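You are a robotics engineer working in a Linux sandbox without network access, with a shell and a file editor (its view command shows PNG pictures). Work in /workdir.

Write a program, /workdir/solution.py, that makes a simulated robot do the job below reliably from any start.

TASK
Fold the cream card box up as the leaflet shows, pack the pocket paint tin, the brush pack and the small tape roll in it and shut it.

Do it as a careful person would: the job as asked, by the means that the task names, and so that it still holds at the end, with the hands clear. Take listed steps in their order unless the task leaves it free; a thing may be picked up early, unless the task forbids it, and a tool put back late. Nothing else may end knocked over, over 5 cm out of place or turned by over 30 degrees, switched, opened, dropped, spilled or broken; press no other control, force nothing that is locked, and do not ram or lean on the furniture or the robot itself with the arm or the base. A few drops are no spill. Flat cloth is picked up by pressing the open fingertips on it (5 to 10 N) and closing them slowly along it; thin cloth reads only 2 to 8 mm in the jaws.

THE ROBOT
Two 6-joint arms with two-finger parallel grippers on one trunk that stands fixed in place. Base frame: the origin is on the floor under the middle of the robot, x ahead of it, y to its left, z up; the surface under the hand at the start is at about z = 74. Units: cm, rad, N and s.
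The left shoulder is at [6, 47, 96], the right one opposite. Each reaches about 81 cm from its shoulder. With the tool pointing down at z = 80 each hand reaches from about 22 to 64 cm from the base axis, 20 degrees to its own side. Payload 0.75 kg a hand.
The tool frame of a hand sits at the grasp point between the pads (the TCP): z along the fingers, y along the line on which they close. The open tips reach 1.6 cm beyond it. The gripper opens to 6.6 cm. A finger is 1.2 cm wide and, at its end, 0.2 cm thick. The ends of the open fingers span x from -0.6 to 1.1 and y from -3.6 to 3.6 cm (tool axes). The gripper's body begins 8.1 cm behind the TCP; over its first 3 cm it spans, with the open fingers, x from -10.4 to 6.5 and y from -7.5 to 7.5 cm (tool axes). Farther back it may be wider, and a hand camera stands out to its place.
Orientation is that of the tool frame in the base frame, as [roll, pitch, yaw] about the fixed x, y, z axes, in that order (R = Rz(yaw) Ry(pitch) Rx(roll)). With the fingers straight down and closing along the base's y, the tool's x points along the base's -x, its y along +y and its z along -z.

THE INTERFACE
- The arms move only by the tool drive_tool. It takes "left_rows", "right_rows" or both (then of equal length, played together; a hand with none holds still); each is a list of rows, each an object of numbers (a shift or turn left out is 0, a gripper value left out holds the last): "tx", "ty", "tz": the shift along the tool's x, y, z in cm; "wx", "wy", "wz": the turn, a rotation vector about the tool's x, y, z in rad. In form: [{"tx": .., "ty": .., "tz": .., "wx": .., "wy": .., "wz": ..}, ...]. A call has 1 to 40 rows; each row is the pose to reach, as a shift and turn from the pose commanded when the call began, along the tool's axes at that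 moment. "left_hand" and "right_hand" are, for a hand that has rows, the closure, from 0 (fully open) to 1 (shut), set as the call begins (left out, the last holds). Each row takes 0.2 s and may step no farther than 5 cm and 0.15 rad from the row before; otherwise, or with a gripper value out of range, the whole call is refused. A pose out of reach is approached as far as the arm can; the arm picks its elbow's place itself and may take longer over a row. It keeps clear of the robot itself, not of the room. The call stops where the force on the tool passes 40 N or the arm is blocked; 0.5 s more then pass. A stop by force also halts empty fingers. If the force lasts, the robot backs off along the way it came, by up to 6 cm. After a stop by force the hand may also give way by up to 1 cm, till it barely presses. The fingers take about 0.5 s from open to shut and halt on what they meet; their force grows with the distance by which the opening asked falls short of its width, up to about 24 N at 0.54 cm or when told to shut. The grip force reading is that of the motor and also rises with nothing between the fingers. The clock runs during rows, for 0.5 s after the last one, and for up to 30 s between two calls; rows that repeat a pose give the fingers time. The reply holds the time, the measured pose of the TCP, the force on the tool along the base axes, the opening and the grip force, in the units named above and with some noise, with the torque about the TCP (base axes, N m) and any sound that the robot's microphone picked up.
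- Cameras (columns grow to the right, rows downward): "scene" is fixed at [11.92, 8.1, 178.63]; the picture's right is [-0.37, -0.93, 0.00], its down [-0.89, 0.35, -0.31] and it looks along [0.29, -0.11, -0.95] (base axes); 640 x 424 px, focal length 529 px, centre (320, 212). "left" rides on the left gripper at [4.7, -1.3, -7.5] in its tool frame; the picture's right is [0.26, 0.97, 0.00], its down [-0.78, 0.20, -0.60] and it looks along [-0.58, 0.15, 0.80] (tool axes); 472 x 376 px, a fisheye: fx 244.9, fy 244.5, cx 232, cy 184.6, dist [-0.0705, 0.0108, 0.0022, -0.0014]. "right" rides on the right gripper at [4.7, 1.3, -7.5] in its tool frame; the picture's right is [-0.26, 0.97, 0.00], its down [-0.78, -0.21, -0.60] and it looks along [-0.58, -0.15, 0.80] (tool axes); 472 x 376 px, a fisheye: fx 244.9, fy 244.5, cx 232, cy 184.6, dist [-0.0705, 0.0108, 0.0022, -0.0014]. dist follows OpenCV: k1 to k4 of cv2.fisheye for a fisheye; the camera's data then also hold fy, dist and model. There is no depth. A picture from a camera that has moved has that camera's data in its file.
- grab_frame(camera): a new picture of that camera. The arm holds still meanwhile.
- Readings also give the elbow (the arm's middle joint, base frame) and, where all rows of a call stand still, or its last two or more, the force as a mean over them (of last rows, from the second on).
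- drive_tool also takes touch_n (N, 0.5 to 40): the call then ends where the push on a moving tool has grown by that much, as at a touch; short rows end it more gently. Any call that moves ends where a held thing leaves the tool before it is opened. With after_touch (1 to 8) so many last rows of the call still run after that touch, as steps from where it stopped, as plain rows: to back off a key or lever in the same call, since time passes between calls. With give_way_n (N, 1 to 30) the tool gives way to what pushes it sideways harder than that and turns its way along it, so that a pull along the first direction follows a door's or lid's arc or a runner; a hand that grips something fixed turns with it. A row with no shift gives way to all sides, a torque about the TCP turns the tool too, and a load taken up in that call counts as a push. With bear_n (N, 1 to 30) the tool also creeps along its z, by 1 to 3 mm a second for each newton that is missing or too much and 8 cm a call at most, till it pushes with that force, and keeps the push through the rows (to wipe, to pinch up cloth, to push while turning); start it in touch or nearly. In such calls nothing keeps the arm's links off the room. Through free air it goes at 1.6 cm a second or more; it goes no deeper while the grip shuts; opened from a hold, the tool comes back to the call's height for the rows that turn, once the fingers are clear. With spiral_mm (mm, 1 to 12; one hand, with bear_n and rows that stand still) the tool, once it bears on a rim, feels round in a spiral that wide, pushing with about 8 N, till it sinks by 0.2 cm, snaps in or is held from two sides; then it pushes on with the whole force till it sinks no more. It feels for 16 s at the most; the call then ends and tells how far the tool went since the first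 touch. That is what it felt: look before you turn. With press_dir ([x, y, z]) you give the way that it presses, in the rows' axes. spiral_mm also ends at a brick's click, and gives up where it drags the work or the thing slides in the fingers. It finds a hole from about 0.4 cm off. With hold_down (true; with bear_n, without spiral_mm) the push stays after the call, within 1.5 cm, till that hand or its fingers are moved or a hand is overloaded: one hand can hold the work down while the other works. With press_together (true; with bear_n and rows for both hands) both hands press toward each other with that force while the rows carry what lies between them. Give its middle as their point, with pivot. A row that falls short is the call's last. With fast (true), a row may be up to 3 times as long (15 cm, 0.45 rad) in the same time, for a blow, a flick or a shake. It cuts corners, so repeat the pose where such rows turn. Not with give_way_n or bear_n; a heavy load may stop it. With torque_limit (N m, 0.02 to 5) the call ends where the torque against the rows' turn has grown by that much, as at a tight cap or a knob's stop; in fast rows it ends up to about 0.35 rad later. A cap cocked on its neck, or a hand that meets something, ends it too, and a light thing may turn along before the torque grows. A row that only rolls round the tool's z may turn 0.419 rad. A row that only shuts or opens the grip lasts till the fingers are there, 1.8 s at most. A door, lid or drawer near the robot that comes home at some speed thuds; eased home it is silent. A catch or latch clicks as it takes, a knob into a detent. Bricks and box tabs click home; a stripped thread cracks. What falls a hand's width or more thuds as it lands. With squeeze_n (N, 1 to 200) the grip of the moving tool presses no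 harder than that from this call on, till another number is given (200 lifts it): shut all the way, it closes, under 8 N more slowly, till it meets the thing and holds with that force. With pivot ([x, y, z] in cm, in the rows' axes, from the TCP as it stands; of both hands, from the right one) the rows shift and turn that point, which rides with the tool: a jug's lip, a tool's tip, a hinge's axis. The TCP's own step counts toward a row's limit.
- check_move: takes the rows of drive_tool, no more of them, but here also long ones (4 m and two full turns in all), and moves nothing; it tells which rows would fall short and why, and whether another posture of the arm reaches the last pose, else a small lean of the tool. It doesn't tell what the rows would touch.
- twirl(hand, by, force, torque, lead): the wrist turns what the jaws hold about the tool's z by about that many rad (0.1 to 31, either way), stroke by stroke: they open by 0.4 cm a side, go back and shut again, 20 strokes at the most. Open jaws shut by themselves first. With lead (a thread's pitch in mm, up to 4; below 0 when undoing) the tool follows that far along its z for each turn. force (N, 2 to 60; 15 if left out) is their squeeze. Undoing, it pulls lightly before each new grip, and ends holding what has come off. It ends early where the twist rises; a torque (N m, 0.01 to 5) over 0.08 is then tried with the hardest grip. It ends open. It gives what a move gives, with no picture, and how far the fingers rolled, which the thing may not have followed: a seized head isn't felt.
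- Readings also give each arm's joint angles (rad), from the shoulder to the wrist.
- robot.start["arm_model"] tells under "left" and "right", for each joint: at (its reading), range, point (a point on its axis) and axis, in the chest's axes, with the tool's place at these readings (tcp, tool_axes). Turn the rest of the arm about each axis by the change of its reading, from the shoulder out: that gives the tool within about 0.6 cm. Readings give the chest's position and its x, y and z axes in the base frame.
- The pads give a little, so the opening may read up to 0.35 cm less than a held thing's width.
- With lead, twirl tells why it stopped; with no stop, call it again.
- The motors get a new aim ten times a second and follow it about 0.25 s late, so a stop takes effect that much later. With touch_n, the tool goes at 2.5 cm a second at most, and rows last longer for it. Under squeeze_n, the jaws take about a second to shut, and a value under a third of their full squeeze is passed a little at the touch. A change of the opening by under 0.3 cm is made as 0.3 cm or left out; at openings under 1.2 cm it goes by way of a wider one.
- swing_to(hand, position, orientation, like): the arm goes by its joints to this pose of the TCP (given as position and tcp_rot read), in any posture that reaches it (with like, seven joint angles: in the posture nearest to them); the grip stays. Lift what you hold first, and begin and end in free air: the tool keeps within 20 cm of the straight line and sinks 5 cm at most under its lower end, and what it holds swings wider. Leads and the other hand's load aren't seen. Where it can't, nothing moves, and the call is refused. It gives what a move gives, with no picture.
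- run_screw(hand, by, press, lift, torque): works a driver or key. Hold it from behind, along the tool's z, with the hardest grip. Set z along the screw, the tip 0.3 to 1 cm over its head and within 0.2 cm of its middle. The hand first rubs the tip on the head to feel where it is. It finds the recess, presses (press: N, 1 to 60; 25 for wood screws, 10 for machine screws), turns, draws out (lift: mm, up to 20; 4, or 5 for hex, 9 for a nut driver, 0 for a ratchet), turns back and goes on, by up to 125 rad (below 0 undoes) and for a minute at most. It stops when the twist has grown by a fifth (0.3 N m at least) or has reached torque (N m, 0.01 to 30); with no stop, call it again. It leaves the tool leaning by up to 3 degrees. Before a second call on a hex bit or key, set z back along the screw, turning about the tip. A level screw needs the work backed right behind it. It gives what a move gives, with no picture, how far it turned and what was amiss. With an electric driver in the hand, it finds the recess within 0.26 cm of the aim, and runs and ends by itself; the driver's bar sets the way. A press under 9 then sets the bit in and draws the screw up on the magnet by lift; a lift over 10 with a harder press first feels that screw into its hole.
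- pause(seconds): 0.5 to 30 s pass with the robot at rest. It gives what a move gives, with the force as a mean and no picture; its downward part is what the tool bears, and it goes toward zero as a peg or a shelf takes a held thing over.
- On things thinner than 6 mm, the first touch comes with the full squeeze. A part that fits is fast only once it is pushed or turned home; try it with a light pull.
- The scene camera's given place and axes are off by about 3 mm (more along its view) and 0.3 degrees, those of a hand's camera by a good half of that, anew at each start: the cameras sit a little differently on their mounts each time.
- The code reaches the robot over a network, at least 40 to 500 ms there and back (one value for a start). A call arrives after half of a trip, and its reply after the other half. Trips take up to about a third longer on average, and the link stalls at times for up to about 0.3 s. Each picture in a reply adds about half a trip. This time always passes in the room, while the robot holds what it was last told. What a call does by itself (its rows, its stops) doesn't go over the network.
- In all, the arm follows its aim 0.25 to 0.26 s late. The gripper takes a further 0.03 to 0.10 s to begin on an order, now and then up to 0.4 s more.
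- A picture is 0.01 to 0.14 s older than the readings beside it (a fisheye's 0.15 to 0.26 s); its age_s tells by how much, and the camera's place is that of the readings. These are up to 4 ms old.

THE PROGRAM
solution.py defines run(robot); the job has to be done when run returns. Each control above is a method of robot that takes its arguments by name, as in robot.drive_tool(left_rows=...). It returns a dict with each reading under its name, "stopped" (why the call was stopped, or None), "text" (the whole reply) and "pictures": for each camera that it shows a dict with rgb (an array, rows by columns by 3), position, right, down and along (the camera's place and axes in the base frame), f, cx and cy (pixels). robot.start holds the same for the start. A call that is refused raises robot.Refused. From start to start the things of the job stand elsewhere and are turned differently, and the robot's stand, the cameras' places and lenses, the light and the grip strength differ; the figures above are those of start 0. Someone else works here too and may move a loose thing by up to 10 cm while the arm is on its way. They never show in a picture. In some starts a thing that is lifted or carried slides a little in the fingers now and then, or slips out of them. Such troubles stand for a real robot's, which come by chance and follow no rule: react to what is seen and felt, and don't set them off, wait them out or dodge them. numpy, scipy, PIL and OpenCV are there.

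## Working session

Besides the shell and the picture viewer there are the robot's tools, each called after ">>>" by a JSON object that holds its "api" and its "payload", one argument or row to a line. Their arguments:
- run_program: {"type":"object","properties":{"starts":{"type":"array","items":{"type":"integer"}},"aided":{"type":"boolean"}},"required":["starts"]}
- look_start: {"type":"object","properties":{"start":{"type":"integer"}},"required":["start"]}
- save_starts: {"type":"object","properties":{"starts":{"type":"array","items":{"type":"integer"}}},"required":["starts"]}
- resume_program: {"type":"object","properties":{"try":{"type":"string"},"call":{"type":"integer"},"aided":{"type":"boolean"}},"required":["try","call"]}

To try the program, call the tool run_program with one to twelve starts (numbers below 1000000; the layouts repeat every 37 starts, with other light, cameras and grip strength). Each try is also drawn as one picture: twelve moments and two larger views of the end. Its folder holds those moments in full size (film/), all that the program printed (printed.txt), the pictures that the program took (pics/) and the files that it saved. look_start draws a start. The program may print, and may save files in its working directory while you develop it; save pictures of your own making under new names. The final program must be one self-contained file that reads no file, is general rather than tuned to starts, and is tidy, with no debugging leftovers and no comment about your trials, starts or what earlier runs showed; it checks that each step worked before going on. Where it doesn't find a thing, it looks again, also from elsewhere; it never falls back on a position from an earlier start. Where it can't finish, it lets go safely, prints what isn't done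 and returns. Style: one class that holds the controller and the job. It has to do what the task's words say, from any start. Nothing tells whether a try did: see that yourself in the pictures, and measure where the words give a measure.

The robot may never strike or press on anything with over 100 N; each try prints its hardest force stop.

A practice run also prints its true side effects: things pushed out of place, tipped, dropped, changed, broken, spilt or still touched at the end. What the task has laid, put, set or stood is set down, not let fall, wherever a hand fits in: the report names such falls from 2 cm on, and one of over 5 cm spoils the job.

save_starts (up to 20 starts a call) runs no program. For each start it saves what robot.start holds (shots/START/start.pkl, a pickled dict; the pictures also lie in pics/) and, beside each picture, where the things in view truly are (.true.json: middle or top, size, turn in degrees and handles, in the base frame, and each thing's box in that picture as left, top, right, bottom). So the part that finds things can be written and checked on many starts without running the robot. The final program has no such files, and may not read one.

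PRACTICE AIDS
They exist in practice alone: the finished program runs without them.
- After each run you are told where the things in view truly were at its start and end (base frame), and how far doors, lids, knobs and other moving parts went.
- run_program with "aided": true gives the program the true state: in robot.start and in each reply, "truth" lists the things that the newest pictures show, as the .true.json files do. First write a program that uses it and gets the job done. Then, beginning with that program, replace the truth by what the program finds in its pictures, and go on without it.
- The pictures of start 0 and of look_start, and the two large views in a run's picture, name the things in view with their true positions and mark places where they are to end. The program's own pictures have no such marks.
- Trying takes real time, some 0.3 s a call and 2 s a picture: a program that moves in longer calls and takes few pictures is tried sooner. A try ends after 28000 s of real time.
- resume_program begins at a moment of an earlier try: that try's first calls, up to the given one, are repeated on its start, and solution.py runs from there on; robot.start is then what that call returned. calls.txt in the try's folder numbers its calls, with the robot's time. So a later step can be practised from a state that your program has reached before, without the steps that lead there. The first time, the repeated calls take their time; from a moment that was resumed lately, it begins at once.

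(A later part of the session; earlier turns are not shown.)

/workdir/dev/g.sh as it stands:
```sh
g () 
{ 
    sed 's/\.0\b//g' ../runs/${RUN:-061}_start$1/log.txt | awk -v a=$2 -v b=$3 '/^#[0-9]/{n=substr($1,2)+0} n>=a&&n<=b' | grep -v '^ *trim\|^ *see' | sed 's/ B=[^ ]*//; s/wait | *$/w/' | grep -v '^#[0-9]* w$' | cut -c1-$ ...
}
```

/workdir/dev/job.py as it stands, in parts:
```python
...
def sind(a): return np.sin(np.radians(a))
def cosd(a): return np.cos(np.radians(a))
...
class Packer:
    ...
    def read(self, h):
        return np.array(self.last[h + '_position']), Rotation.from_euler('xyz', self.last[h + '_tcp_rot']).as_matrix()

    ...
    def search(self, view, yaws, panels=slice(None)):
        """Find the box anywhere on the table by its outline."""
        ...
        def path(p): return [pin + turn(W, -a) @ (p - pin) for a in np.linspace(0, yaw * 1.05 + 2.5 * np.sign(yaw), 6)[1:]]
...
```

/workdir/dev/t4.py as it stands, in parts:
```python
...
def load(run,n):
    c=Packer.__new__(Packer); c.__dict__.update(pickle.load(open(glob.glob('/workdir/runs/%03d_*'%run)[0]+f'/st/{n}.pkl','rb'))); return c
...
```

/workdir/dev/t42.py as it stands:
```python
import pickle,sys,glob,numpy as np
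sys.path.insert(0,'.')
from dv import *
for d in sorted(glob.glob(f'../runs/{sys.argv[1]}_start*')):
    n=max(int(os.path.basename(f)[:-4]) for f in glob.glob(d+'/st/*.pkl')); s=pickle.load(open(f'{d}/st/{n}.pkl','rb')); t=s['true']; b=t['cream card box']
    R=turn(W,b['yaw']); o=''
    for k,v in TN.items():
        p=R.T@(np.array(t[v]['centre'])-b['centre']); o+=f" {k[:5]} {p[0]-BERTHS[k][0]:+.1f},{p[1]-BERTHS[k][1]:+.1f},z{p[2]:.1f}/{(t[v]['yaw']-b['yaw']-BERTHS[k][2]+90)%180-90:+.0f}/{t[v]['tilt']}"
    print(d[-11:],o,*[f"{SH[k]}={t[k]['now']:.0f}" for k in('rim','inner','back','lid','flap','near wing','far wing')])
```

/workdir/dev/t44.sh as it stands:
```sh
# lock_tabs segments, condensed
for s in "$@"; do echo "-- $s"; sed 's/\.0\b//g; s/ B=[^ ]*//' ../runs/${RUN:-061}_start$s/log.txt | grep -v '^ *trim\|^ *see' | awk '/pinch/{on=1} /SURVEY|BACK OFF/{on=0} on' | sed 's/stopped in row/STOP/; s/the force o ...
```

```bash
cd /workdir/dev; python3 t42.py 066; for s in 3 9 11 14 15 17 18 19 43 49; do echo "-- $s $(grep -c '==' ../runs/066_start$s/log.txt)"; grep "BACK OFF\|WRONG\|FAILED" ../runs/066_start$s/log.txt | grep -v "brought into reach" | cut -c1-110; done; ./ls_ 066_start3 | sed 's/{gauge[^}]*}//g; s/ B=[^ ]*//' | grep -v "move" | cut -c1-150
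```

```text
066_start11  paint +0.0,+0.4,z1.0/-1/0 brush +0.1,+0.4,z1.0/-1/0 tape  -0.2,+0.1,z1.1/-4/0 rim=94 in=85 bk=88 lid=95 flap=85 nw=97 fw=101
066_start14  paint +0.1,+0.1,z1.0/+0/0 brush +0.0,+0.3,z1.0/+1/0 tape  +0.1,-0.2,z1.1/+64/0 rim=92 in=87 bk=88 lid=95 flap=85 nw=96 fw=95
066_start15  paint -0.3,-0.0,z1.0/-1/0 brush -0.3,-0.0,z1.0/-2/0 tape  -0.3,-0.3,z1.1/-37/0 rim=94 in=86 bk=88 lid=95 flap=85 nw=97 fw=99
066_start17  paint -0.3,-0.1,z1.0/-1/0 brush +0.1,+0.1,z1.0/-1/0 tape  -0.1,-0.1,z1.1/+63/0 rim=92 in=88 bk=88 lid=95 flap=85 nw=100 fw=102
066_start18  paint +0.3,-0.7,z1.0/+0/0 brush +0.4,+0.2,z1.0/+1/0 tape  -0.1,+0.0,z1.1/+12/0 rim=94 in=86 bk=88 lid=95 flap=85 nw=101 fw=100
066_start19  paint -0.1,+0.3,z1.0/+0/0 brush +0.1,+0.4,z1.0/+0/0 tape  -0.0,+0.1,z1.1/+9/0 rim=94 in=85 bk=88 lid=94 flap=86 nw=101 fw=97
/066_start3  paint +0.0,+0.4,z1.0/+1/0 brush +0.0,+0.6,z1.0/+0/0 tape  -0.3,-0.2,z1.1/+37/0 rim=84 in=95 bk=88 lid=95 flap=85 nw=98 fw=99
066_start43  paint +0.4,-0.2,z1.0/+0/0 brush +0.7,+0.1,z1.0/+1/0 tape  +0.7,+0.6,z1.1/+65/0 rim=93 in=87 bk=88 lid=95 flap=85 nw=100 fw=99
066_start49  paint -0.0,-0.3,z1.0/-1/0 brush -0.2,+0.1,z1.0/+0/0 tape  -0.6,-0.3,z1.1/+75/0 rim=94 in=85 bk=88 lid=95 flap=85 nw=98 fw=101
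/066_start9  paint -0.2,-0.5,z1.0/+0/0 brush +0.0,+0.0,z1.0/+0/0 tape  -0.2,-0.3,z1.1/-3/0 rim=89 in=91 bk=88 lid=95 flap=85 nw=97 fw=97
-- 3 46
    BACK OFF the brush pack is not in the fingers
    vis survey [1.1 0.3 1.7] fr=50-7 in=34+13 N=76+8 WRONG
    vis look [1.1 0.3 1.7] fr=50-7 in=34+13 WRONG
    vis survey [0.5 0.4 1.1] fr=49-5 in=34+14 N=92+4 nf=88-6 WRONG
    vis look [0.4 0.1 0.7] fr=49-6 in=34+13 nf=88-6 WRONG
    BACK OFF stopped in row 4 (left hand): the arm was blocked (hand on the other arm); the commanded pose is 
    BACK OFF stopped in row 8 (left hand): the force on the tool passed its limit at 40 N (the readings are fr
    BACK OFF stopped in row 2 (left hand): the force on the tool passed its limit at 40 N (the readings are fr
    BACK OFF the box is not where it was
    BACK OFF the box is not where it was
    BACK OFF the box is not where it was
    BACK OFF the box is not where it was
-- 9 35
    BACK OFF the box is not where it was
    BACK OFF stopped in row 6 (left hand): the force on the tool passed its limit at 41 N (the readings are fr
    vis survey [-0.2 -0.4 -1.2] flap=24-18 WRONG
    vis look [-0.2 -0.4 -1.2] flap=24-18 WRONG
    vis survey [-0.6 -0.3  0.4] flap=24-17 WRONG
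    BACK OFF the box is not where it was
    BACK OFF the box is not where it was
    vis survey [0.4 1.6 0.3] bk=88-0 nb=90+7 F=91+5 fb=90+5 WRONG
-- 11 27
    vis survey [1.5 0.1 0.1] bk=88+4 lid=95-9 nb=90+7 fb=90+6 WRONG
-- 14 27
    vis survey [ 1.5 -0.2  0.1] bk=88-2 F=91+5 fb=90+7 WRONG
-- 15 35
    BACK OFF stopped in row 3 (right hand): the force on the tool passed its limit at 40 N (the readings are f
    BACK OFF the box is not where it was
    BACK OFF the box is not where it was
-- 17 30
    BACK OFF the far wing panel stays flat
    BACK OFF the box is not where it was
-- 18 28
-- 19 30
    BACK OFF the arm falls short
    BACK OFF the arm falls short
    vis survey [ 1.3 -1.6 -0.5] fr=90+9 bk=88+2 ff=90+9 WRONG
-- 43 33
    BACK OFF stopped in row 3 (right hand): the force on the tool passed its limit at 40 N (the readings are f
    BACK OFF the brush pack is not in the fingers
    vis look [ 0.2 -0.5 -0. ] fw=17-14 WRONG
-- 49 28
    BACK OFF the box is not where it was
/workdir/runs/066_start3
 [begin]   [get_bearings] [fold_walls] {BACK OFF the brush pack is not in the fingers} ->
240 far -> F=94 fb=-38 ff=-39
308 near -> N=93 nb=-36 nf=-36 [fold_ears]
371 near front ear -> N=82 nf=83
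392 near back ear -> N=75 nb=96
415 far front ear
451 far front ear -> F=81 fb=-34 ff=84
474 far back ear -> F=77 fb=95
514 raising the front wall -> fr=50 rim=1 in=34
567 righting the near side -> N=92 nf=88 fr=49
587 righting the far side -> F=92 ff=88
608 rolling the front wall in   -> nf=89 fr=52 rim=40 in=81 ff=89
681 rolling the front wall in   -> nf=88 ff=88
761 rolling the front wall in {BACK OFF stopped in row 4 (left hand): the arm was blocked (hand on th} {BACK OFF stopped in row 8 (left hand): the for
828 rolling the front wall in -> rim=48 in=72 fb=94
893 rolling the front wall in {BACK OFF stopped in row 2 (left hand): the force on the tool passed it}   -> nb=95
941 rolling the front wall in   -> N=91 nf=90 fr=90 rim=80 F=91 in=99 ff=90 [pack_all]
1040 packing the brush pack ->
1061 packing the paint tin  ->
1083 packing the paint tin -> nb=90 fb=92
1104 packing the tape roll -> [fold_lid]
1133 near wing -> nw=98
1209 far wing -> fw=99
1273 flap {BACK OFF the box is not where it was} ->
1282 flap -> flap=9
1322 flap {BACK OFF the box is not where it was} ->
1344 flap -> flap=68
1410 shutting the lid -> bk=88 fr=89 rim=84 in=95 fb=90 lid=95 flap=85
```

```bash
cd /workdir/dev; RUN=066 bash t44.sh 3 | sed 's/ in=[0-9]*//g' | cut -c1-1100; grep -n "ridge\|team" ../runs/066_start3/log.txt | awk -F: '$1>780&&$1<1300' | cut -c1-90; for s in 9 11 14 15 17 18 19 43 49; do echo $s $(grep -c "== rolling" ../runs/066_start$s/log.txt) $(grep ridge ../runs/066_start$s/log.txt | cut -c10-); done
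```

```text
-- 3
    pinch 1.26; l -0.2,5.3,0.4 F20 g0 rim=49; r -2.5,-8,2.2 F-8 g0.8 rim=55;w rim=58; r -2.4,-8.1,2.1 F13 g0.8; l -0.1,4.8,1.5 F-6 g0; l -0,5,9.2 F-5 g0; l 7.7,-4.4,11.2 F0 g4 rim=59; pic left; l 5.6,-7.9,8.4 F3 g0; l 5.6,-7.8,6.5 F2 g0; l 5.6,-7.9,5.8 F18 g0 rim=60; l 5.6,-7.9,5.8 F23 g0; l 5.6,-8,5.8 F30 g0; r -2.3,-7.8,2.1 F31 g0.8 rim=61;w rim=71; r -2.4,-8,2.2 F-12 g0.8 rim=70; r -2.2,-7.7,3.2 F-5 g2.4; r -2.2,-7.8,7.1 F-6 g2.4; r -2.4,-7.5,7.3 F0 g0; r -2.2,-7.5,7 F4 g0; r -2.4,-7.9,5.4 F15 g0; r -2.4,-7.9,5.4 F16 g0; r -2.4,-7.9,5.4 F28 g0;w; r -2.4,-7.9,5.4 F29 g0 rim=71; r -2.2,-8.1,7.2 F-6 g0 rim=70; l 5.7,-5.9,8.4 F-4 g0 rim=40; r -2.2,-8,11.3 F-5 g0
pinch 0.79; l -0.1,5.5,0.4 F18 g0 rim=59; r -2.9,-7.7,1.7 F-10 g0.8; r -2.7,-7.8,1.6 F5 g0.8; l -0.2,5.5,1.4 F-5 g0; l 0.2,5.3,9.2 F-4 g0; l 7.7,-4.3,11.1 F2 g4 rim=60; pic left; l 5.7,-8,8.5 F1 g0; l 5.6,-8,6.7 F3 g0; l 5.5,-7.9,5.8 F16 g0; l 5.5,-7.9,5.8 F24 g0; l 5.6,-7.9,5.8 F25 g0; l 5.6,-7.9,5.8 F27 g0;w rim=61; r -2.8,-7.9,1.6 F25 g0.8 rim=62;w rim=70; r -2.8,-7.8,1.5 F-1 g0.8; r -2.8,-7.9,2.5 F-5 g2.4 rim=71; r -2.8,-7.8,7.2 F-6 g2.4; r -2.7,-7.7,7.2 F1 g0; r -2.6,-7.6,7 F2 g0; r -2.8,-8,5.3 F17 g0 rim=72; r -2.8,-8,5.3 F16 g0; r -2.8,-8,5.3 F21 g0; r -2.8,-8,5.3 F25 g0 rim=73; r -2.8,-8.1,5.3 F31 g0; r -2.8,-8.1,5.3 F32 g0; r -3,-8,7.4 F-5 g0; l 5.8,-5.9,8.4 F-4 g0 rim=40; r -2.8,-7.9,11.3 F-6 g0
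pinch 0.79; l 0,5.6,0.4 F19 g0; r 0.5,-7.5,2.2 F-3 g0.8;w rim=60; r 0.6,-7.5,2.1 F-2 g0.8; l 0.1,5.3,1.1 F-8 g0; l -0.6,7.2,4.2 F-0 g0 STOP 4 (left hand): the arm was blocked (hand on the other arm); the commanded pose is now the measured one
pinch 0.79; l -0.1,5.8,0.4 F21 g0; r -0,-7.6,1.2 F5 g0.8;w rim=60; r 0.1,-7.6,1.2 F-8 g0.8; l 0,5.9,0.9 F-8 g0; l 0.1,5.4,9 F-4 g0; l -9.8,2.3,10.2 F1 g4; l -11.4,-8,10.6 F1 g4; pic left; l -7,-7.9,8.2 F2 g0; l -7,-8,7 F7 g0; l -7.3,-8.2,6 F16 g0;w rim=61; l -7.3,-8.2,6 F28 g0;w; l -7.2,-8.2,6 F26 g0; r -0.7,-8.3,1.2 F15 g0.8 rim=66;w rim=68; r -0.8,-8.3,1.2 F-12 g0.8; r -0.8,-8,2.1 F-6 g2.5 rim=77; r -0.8,-8,6.9 F-6 g2.5 rim=78; r -0.8,-7.9,7 F-3 g0; r -0.6,-7.8,7.1 F-1 g0; r -0.9,-8.1,5.3 F18 g0 rim=79;w rim=80;w rim=82; r -0.9,-8.1,5.3 F19 g0 rim=83;w rim=84; r -0.9,-8.2,5.3 F29 g0 rim=86;w rim=88;w rim=91; r -0.9,-8.1,7.1 F-5 g0; l -6.9,-6.2,8.3 F-3 g0 rim=48; r -0.7,-8,11 F-5 g0
pinch 0.83; l 0.1,5.7,0.4 F18 g0; r 1.8,-7.6,1.8 F3 g0.8 rim=69; r 1.9,-7.6,1.8 F-2 g0.8 rim=68; l -0,5.6,0.9 F-9 g0; l 0.2,5.4,9.4 F-4 g0; l -9.9,-8,10.7 F2 g4; pic left; l -5.2,-8.1,8.5 F2 g0; l -5.4,-8.1,6.9 F6 g0; l -5.5,-8.1,6.1 F16 g0; l -5.5,-8.1,6 F26 g0; l -5.5,-8.2,6 F26 g0; l -5.5,-8.2,6 F27 g0; r 0.3,-7.6,1.8 F14 g0.8;w rim=69; r 0.3,-7.6,1.8 F0 g0.8 rim=70; r 0.2,-7.8,2.6 F-6 g2.5 rim=80 heard: click, click; r 0.5,-7.6,7.2 F-5 g2.5; r 0.6,-7.5,7.3 F1 g0; r 0.6,-7.5,7.1 F2 g0; r 0.4,-7.7,5.2 F15 g0; r 0.4,-7.7,5.2 F19 g0; r 0.5,-7.8,7.3 F-6 g0; l -5.5,-6,8.4 F-4 g0; r 0.5,-7.8,11.3 F-5 g0;
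782:    team left 0 7 (-4, -4) lean [0. 0. 1.]
811:    team right 18 14 (0, 5.5) lean [0. 0. 1.]
812:    ridge -3 5.5 [-0.3  -0.5  -0.81] [ 0.14  0.   -0.99]
899:    team right 18 14 (0, 5.5) lean [0. 0. 1.]
900:    ridge -3 5.5 [-0.3  -0.5  -0.81] [ 0.14 -0.   -0.99]
994:    team right 10 20 (0, 5.5) lean [0. 0. 1.]
995:    ridge 0 -7 [ 0.64  0.   -0.77] [ 0.  0. -1.]
1084:    team right 11 21 (0, 5.5) lean [0. 0. 1.]
1085:    ridge 0 -7 [ 0.64  0.   -0.77] [ 0.  0. -1.]
1162:    team right 18 14 (0, 5.5) lean [0. 0. 1.]
1163:    ridge -3 5.5 [-0.3  -0.5  -0.81] [ 0.14 -0.   -0.99]
1231:    team right 8 22 (0, 5.5) lean [0. 0. 1.]
1232:    ridge 1.5 -5.5 [ 0.64  0.   -0.77] [ 0.  0. -1.]
9 1 -3 5.5 [-0.3 -0.5 -0.81] [ 0.14 0. -0.99]
11 1 3 -5.5 [ 0.64 -0. -0.77] [ 0. 0. -1.]
14 2 3 -5.5 [ 0.49 -0.17 -0.85] [ 0. 0. -1.] 3 -5.5 [ 0.49 -0.17 -0.85] [ 0. 0. -1.]
15 2 -3 5.5 [-0.3 -0.5 -0.81] [ 0.14 0. -0.99] -3 5.5 [-0.3 -0.5 -0.81] [ 0.14 -0. -0.99]
17 2 3 -5.5 [ 0.49 -0.17 -0.85] [ 0. 0. -1.] 3 -5.5 [ 0.64 -0. -0.77] [ 0. 0. -1.]
18 2 3 -5.5 [ 0.49 -0.17 -0.85] [ 0. 0. -1.] 3 -5.5 [ 0.64 0. -0.77] [ 0. 0. -1.]
19 1 -3 5.5 [-0.3 -0.5 -0.81] [ 0.14 -0. -0.99]
43 1 -3 5.5 [-0.3 -0.5 -0.81] [ 0.14 0. -0.99]
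49 1 3 -5.5 [ 0.49 -0.17 -0.85] [ 0. 0. -1.]
```

```bash
cd /workdir/dev; cat > t45.py <<'E'
import pickle,sys,re,numpy as np
sys.path.insert(0,'.')
from dv import *
run=sys.argv[1]
for st in sys.argv[2:]:
    d=f'../runs/{run}_start{st}'; L=open(d+'/log.txt').read().split('\n'); on=0; print('--',st); out=[]; prev=None
    for l in L:
        if 'pinch' in l: on=1; out=[]; prev=None
        elif on and ('SURVEY' in l or 'BACK OFF' in l): on=0; print(' | '.join(out)); print()
        elif on and l.startswith('#'):
            n=int(l[1:].split()[0]); t=pickle.load(open(f'{d}/st/{n}.pkl','rb'))['true']; f,r,i=(t[k]['now'] for k in('front','rim','inner'))
            v=-8.15-4.91*cosd(f)-.7*cosd(f+r)-4.94*cosd(f+r+i); w=4.91*sind(f)+.7*sind(f+r)+4.94*sind(f+r+i)
            m=re.search(r' ([lr]) .* F[-\d]+,[-\d]+,([-\d]+) g([\d.]+)',l); tag=f'{m[1]}{m[2]}g{m[3]}' if m else 'w'
            if r>60 and (prev is None or abs(v-prev[0])>.035 or abs(w-prev[1])>.012 or 'click' in l): out.append(f"{tag} {f:.1f},{r:.0f} v{v:.2f} w{w:.2f}"+' CLICK'*('click' in l)); prev=v,w
E
python3 t45.py 066 3 14 17 18 9 49
```

```text
-- 3
l23g0.0 90.5,60 v-7.50 w0.31 | r31g0.8 90.4,61 v-7.50 w0.30 | w 89.9,71 v-7.50 w0.20 | r-5g2.4 89.8,70 v-7.37 w0.22 | w 89.7,70 v-7.33 w0.21 | r29g0.0 89.7,71 v-7.29 w0.21

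l16g0.0 90.5,60 v-7.50 w0.31 | r25g0.8 90.4,62 v-7.49 w0.29 | w 90.0,70 v-7.50 w0.21 | r-5g2.4 89.7,71 v-7.39 w0.20 | w 89.6,72 v-7.38 w0.19



l16g0.0 90.5,60 v-7.50 w0.31 | r15g0.8 90.4,66 v-7.50 w0.26 | w 90.1,68 v-7.50 w0.23 | r-6g2.5 90.0,77 v-6.36 w0.25 | r-3g0.0 89.9,78 v-6.33 w0.25 | w 89.9,80 v-6.26 w0.25 | w 89.8,82 v-6.19 w0.25 | r19g0.0 89.6,83 v-6.15 w0.25 | r29g0.0 89.0,86 v-6.07 w0.25 | w 88.7,88 v-6.02 w0.25 | w 88.7,91 v-5.92 w0.25

l18g0.0 90.1,68 v-7.50 w0.23 | r0g0.8 90.1,70 v-7.50 w0.21 | r-6g2.5 90.3,80 v-7.38 w0.09 CLICK | l-4g0.0 89.5,80 v-7.38 w0.10

-- 14
w 90.5,60 v-7.50 w0.31 | r30g0.8 90.4,63 v-7.50 w0.29 | w 89.9,71 v-7.51 w0.20 | r-5g2.4 89.8,70 v-7.36 w0.22 | r19g0.0 89.8,70 v-7.31 w0.22 | r36g0.0 89.7,70 v-7.28 w0.22

l19g0.0 90.5,60 v-7.49 w0.31 | r14g0.8 90.4,62 v-7.50 w0.29 | w 90.0,74 v-7.50 w0.17 | r6g0.8 90.3,76 v-7.50 w0.13 | r-5g2.4 90.5,88 v-7.49 w-0.01 CLICK | r-6g2.4 90.5,92 v-7.49 w-0.06 | r0g0.0 90.5,93 v-7.49 w-0.08 | l-4g0.0 89.4,92 v-7.38 w-0.05

-- 17
w 90.5,60 v-7.50 w0.31 | w 90.0,70 v-7.50 w0.21 | r-5g2.4 89.8,70 v-7.36 w0.22 | r13g0.0 89.8,70 v-7.33 w0.22 | w 89.7,70 v-7.29 w0.22

l19g0.0 90.5,61 v-7.49 w0.31 | w 90.0,73 v-7.51 w0.18 | r4g0.8 89.8,74 v-7.50 w0.16 | r-5g2.4 89.6,83 v-7.45 w0.06 CLICK | r-5g2.4 89.6,83 v-7.49 w0.06 | r13g0.0 89.8,88 v-7.49 w-0.01 | l-5g0.0 89.4,88 v-7.37 w0.01

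-- 18
l25g0.0 90.5,60 v-7.50 w0.31 | w 90.1,68 v-7.50 w0.23 | r-1g0.8 90.0,69 v-7.50 w0.22 | r-4g2.4 89.6,71 v-4.99 w0.91 | r3g0.0 89.3,73 v-5.02 w0.88 | r14g0.0 89.1,74 v-5.06 w0.86 | w 89.0,74 v-5.09 w0.83 | w 88.6,76 v-5.19 w0.78 | r20g0.0 88.5,76 v-5.24 w0.75 | w 88.3,77 v-5.28 w0.73 | r25g0.0 88.1,78 v-5.33 w0.71 | w 87.9,78 v-5.37 w0.69 | r31g0.0 87.7,79 v-5.41 w0.67 | w 87.6,79 v-5.29 w0.74 | w 87.3,80 v-5.07 w0.88 | r-3g0.0 87.2,80 v-4.98 w0.94

l23g0.0 51.9,65 v-7.80 w0.61 | w 90.3,64 v-7.50 w0.27 | r13g0.8 90.3,66 v-7.50 w0.25 | w 90.3,70 v-7.50 w0.21 | r-5g2.4 90.4,85 v-7.50 w0.03 CLICK | r17g0.0 90.6,90 v-7.48 w-0.03 | w 90.6,91 v-7.49 w-0.05 | l-4g0.0 89.4,90 v-7.38 w-0.02

-- 9
l24g0.0 90.5,60 v-7.50 w0.31 | w 90.0,70 v-7.50 w0.21 | r-6g2.4 89.7,71 v-7.38 w0.21 | r15g0.0 89.7,72 v-7.38 w0.19 | r28g0.0 89.5,74 v-7.38 w0.18 | w 89.5,95 v-7.50 w-0.09 CLICK | l-4g0.0 89.4,93 v-7.38 w-0.06

-- 49
l20g0.0 89.2,92 v-5.78 w0.27 | r-6g1.6 88.7,88 v-5.99 w0.26 | w 88.6,84 v-6.19 w0.26 | r-7g1.5 88.7,82 v-6.25 w0.26 | w 89.0,75 v-6.64 w0.25 | r-6g1.2 89.0,74 v-6.70 w0.25 | w 89.4,71 v-6.99 w0.24 | r-7g1.1 89.5,70 v-7.04 w0.24 | w 90.0,70 v-7.50 w0.21 | r17g0.8 89.7,76 v-7.50 w0.14 | l17g0.0 89.7,78 v-7.50 w0.12 | w 89.7,79 v-7.50 w0.11 | w 89.6,80 v-7.50 w0.09 CLICK | r-11g0.8 89.5,86 v-7.50 w0.03 | r-6g2.5 90.2,94 v-7.46 w-0.08 | l-3g0.0 89.4,93 v-7.37 w-0.06
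```

```bash
cd /workdir/dev; RUN=066; . ./g.sh; n=$(grep -B1 "pinch" ../runs/066_start3/log.txt | head -1 | cut -d' ' -f1 | tr -d '#'); g 3 $((n+12)) $((n+20))
```

```text
#645  l 5.6,-7.9,5.8 e0.1,-0.1,0.6 F2,1,18 g0 | bk=-1 rim=60 in=120
#647  l 5.6,-7.9,5.8 e0.1,-0.1,0.6 F-4,7,23 g0 | in=119
#649  l 5.6,-8,5.8 e0.1,-0.2,0.6 F7,-6,30 g0 |
#651  r -2.3,-7.8,2.1 e0.7,-0.1,0.8 F5,1,31 g0.8 | bk=-0 rim=61 in=118
#652 wait | rim=71 in=110
#653  r -2.4,-8,2.2 e-0.1,-0.1,0.2 F-6,-9,-12 g0.8 | rim=70
```

```bash
cd /workdir/dev; cat mk; wc p1 p2 p3 p4 p5 p6 job.py 2>/dev/null || ls; cat /workdir/solution.py; cat dv.py
```

```text
#!/bin/bash
cd /workdir/dev; cat p1.py p2.py p3.py p4.py p5.py p6.py > job.py; python3 -c "import job"
  1585  13949 101230 job.py
  1585  13949 101230 total
__pycache__
a.png
cam.py
ctl.py
dv.py
e1.py
e2.py
e3.py
e4.py
e5.py
e6.py
e7.py
e8.py
e9.py
ed.py
fake.py
g.sh
ident.py
ident2.py
ident3.py
job.py
job_v1.py
job_v2.py
kin.py
lg
lib.py
lined.pkl
lq
ls_
m0.png
m1.png
m2.png
mk
mont.py
o1.txt
o2.txt
p1.py
p2.py
p3.py
p3_old.py
p4.py
p5.py
p6.py
show.py
t1.py
t10.py
t11.py
t12.py
t13.py
t14.py
t15.py
t16.py
t17.py
t18.py
t19.py
t2.py
t20.py
t21.py
t22.py
t23.py
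t24.py
t25.py
t26.py
t27.py
t28.py
t29.py
t3.py
t30.py
t31.py
t32.py
t33.py
t34.py
t35.py
t36.py
t37.py
t38.py
t39.py
t4.py
t40.py
t41.py
t42.py
t43.py
t44.sh
t45.py
t5.py
t6.py
t7.py
t8.py
t9.py
tab.py
vs.py
vz.py
z.py
import sys; sys.path.insert(0,'/workdir/dev')
from dv import *
def run(robot):
    c=Dev(robot); c.digits=0; c.rescue=False
    c.go_on(ALL)
"""development wrapper: truth, log, resume"""
import os,pickle,json,glob
from job import *
import job
np.set_printoptions(precision=2,suppress=True,linewidth=220)
NAMES={'left side':'near','right side':'far','front wall':'front','wall top':'rim','inner wall':'inner','back wall':'back','lid':'lid','lid flap':'flap',
 'left front ear':'near front ear','left back ear':'near back ear','right front ear':'far front ear','right back ear':'far back ear','left lid wing':'near wing','right lid wing':'far wing'}
SH={'near':'N','far':'F','front':'fr','rim':'rim','inner':'in','back':'bk','lid':'lid','flap':'flap','near front ear':'nf','near back ear':'nb','far front ear':'ff','far back ear':'fb','near wing':'nw','far wing':'fw'}
TN={'paint tin':'pocket paint tin','brush pack':'brush pack','tape roll':'small tape roll'}
ALL='begin get_bearings fold_walls fold_ears fold_front pack_all fold_lid shut_lid'
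class Dev(Packer):
    digits=None; keep=True
    def __init__(s,robot,resume=None):
        s.f=open('log.txt','w'); os.makedirs('st',exist_ok=True); s.quiet=False
        if resume:
            for run,call in resume:
                d='/workdir/runs/'+run
                if abs(pickle.load(open(f'{d}/st/{call}.pkl','rb'))['last']['t']-robot.start['t'])<3: break
            else: raise SystemExit('no state')
            resume=run,call; print(resume)
            s.__dict__.update(pickle.load(open(f'{d}/st/{resume[1]}.pkl','rb'))); s.robot=robot; s.last.update(robot.start)
            for k,v in dict(items={},packed=[],load=None,heard='',astray=set(),norm={},dice=np.random.default_rng(0),mishaps=0,firm=False,shut=False,watcher=None).items(): s.__dict__.setdefault(k,v)
        else:
            s.n=0; s.true={}; s.shown={}; super().__init__(robot)
        s.tag=''; s.take()
    def note(s,*a): print('   ',*[x for x in a],file=s.f,flush=True)
    def take(s):
        for t in s.last.get('truth',[]):
            n=t['name'].replace('cream card box ',''); s.true[NAMES.get(n,n)]=t
    def box(s):
        b=s.true['cream card box']; s.x[PLACE]=*b['centre'][:2],np.radians(b['yaw'])
        for i,n in enumerate(HINGES):
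            if n in s.true: s.x[FOLDS.start+i]=np.radians(s.true[n]['now'])
    def state(s,full=False):
        if full: s.shown={}
        now={SH[n]:round(t['now'],s.digits) for n,t in s.true.items() if n in SH}
        b=s.true.get('cream card box')
        if b: now['B']=f"{b['centre'][0]},{b['centre'][1]},{b['centre'][2]-74.1:.1f}/{b['yaw']:.0f}/{b['tilt']}"
        out=' '.join(f'{k}={v}' for k,v in now.items() if s.shown.get(k,0)!=v); s.shown=now; return out
    def save(s):
        pickle.dump({k:v for k,v in s.__dict__.items() if k not in('robot','f','last')}|{'last':{k:v for k,v in s.last.items() if k!='pictures'}},open(f'st/{s.n}.pkl','wb'))
    def call(s,name,**a):
        r=super().call(name,**a); s.n+=1; s.take()
        m=f'#{s.n} {s.tag}'; s.tag=''
        for h in HANDS:
            if h+'_rows' in a:
                p,R=s.tip(h); B=s.B; O=s.O; f=lambda x:','.join('%.1f'%y for y in x)
                m+=f" {h[0]} {f(B.T@(p-O))} e{f(B.T@(p-s.goal[h][0]))} F{','.join('%.0f'%y for y in B.T@r[h+'_force'])} g{s.gap(h):.1f}"
        if name=='grab_frame':
            c=r['pictures'][a['camera']]; m+=' pic '+a['camera']
            cv2.imwrite(f"p{s.n:03d}{a['camera'][0]}.png",c['rgb'][:,:,::-1] if a['camera']=='scene' else c['rgb'][::-1,::-1,::-1])
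        extra=[l[:130] for l in r['text'].split('\n') if not l.startswith(('t:','stops so','left_','right_','chest','left joints','right joints','taken'))]
        st=s.state()
        if not s.quiet or st or extra: print(m,'|',st,*extra,file=s.f,flush=True)
        s.save(); return r
    def move(s,*a,**k):
        r=super().move(*a,**k); s.save(); return r
    def pic(s,cam): return s.call('grab_frame',camera=cam)['pictures'][cam]
    def wait(s,t): s.tag='wait'; s.call('pause',seconds=t)
    def compare(s,kind,names):
        """vision against truth; gross errors are logged and put right"""
        if 'cream card box' not in s.true: return
        x=s.x.copy(); s.box(); t=s.x.copy(); s.x=x; d=x-t; d[38]=(d[38]+np.pi)%(2*np.pi)-np.pi; e=dict(zip(HINGES,np.degrees(d[FOLDS]))); T=dict(zip(HINGES,np.degrees(t[FOLDS])))
        e['inner']+=e['rim']; e['rim']=0
        bad=[n for n in HINGES if abs(e[n])>13]; off=np.hypot(*d[PLACE][:2])>1.3 or abs(d[38])>.06
        s.note('vis',kind,np.round(d[PLACE]*[1,1,57.3],1),*[f'{SH[n]}={T[n]:.0f}{e[n]:+.0f}' for n in HINGES if n in names or abs(e[n])>5],'WRONG' if bad or off else '')
        if s.rescue:
            if off: s.x[PLACE]=t[PLACE]
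            for n in bad+['rim']*('inner' in bad): s.bend(**{n:T[n]})
    rescue=True
    def look(s,h,*n):
        s.names=('look',)+n; super().look(h,*n); s.compare('look',n)
    def vantage(s,*a):
        s.names=s.asked; return super().vantage(*a)
    def survey(s,*n):
        s.tag='SURVEY'; s.asked=n
        try: super().survey(*n)
        except RuntimeError:
            s.note('vis LOST WRONG')
            if not s.rescue: raise
        s.compare('survey',n); s.note('STATE',s.state(True))
    def spot(s,v,name):
        p=super().spot(v,name); t=s.true.get(TN[name])
        if p is not None and t: s.note('spot',name,v['name'],np.round(p,1),'err',np.round(p[:2]-t['centre'][:2],1),round((p[2]-t['yaw']+90)%180-90) if name[0]!='t' else '', 'tilt',t['tilt']) if np.hypot(*(p[:2]-t['centre'][:2]))>.3 or t['tilt']>2 else 0
        return p
    def go_on(s,steps):
        def stage(n):
            def f():
                s.note('at',s.n); s.save()
                try: getattr(s,n)()
                except RuntimeError as e: s.note('FAILED',e); s.back_off(e); s.finish(e,[f]); raise SystemError
            f.__name__=n; return f
        with suppress(SystemError): s.work(*map(stage,steps.split()))
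        print(s.state(True))
    def view(s,name,picture=None):
        v=super().view(name,picture)
        if picture is None and s.keep: pickle.dump(({k:x for k,x in v.items() if k not in('shade','warmth','red','brown','gloom')}|{'names':s.__dict__.pop('names',None)},s.x,s.P,s.true),open(f'v{s.n:03d}{name[0]}.pkl','wb'))
        return v
    def begin(s):
        s.quiet=True; super().begin(); s.quiet=False; s.compare('begin',())
        for h in HANDS: s.note(np.degrees(s.x[JOINTS[h]]),s.x[SEAT[h]][:3],s.bias[h]*1e3)
```

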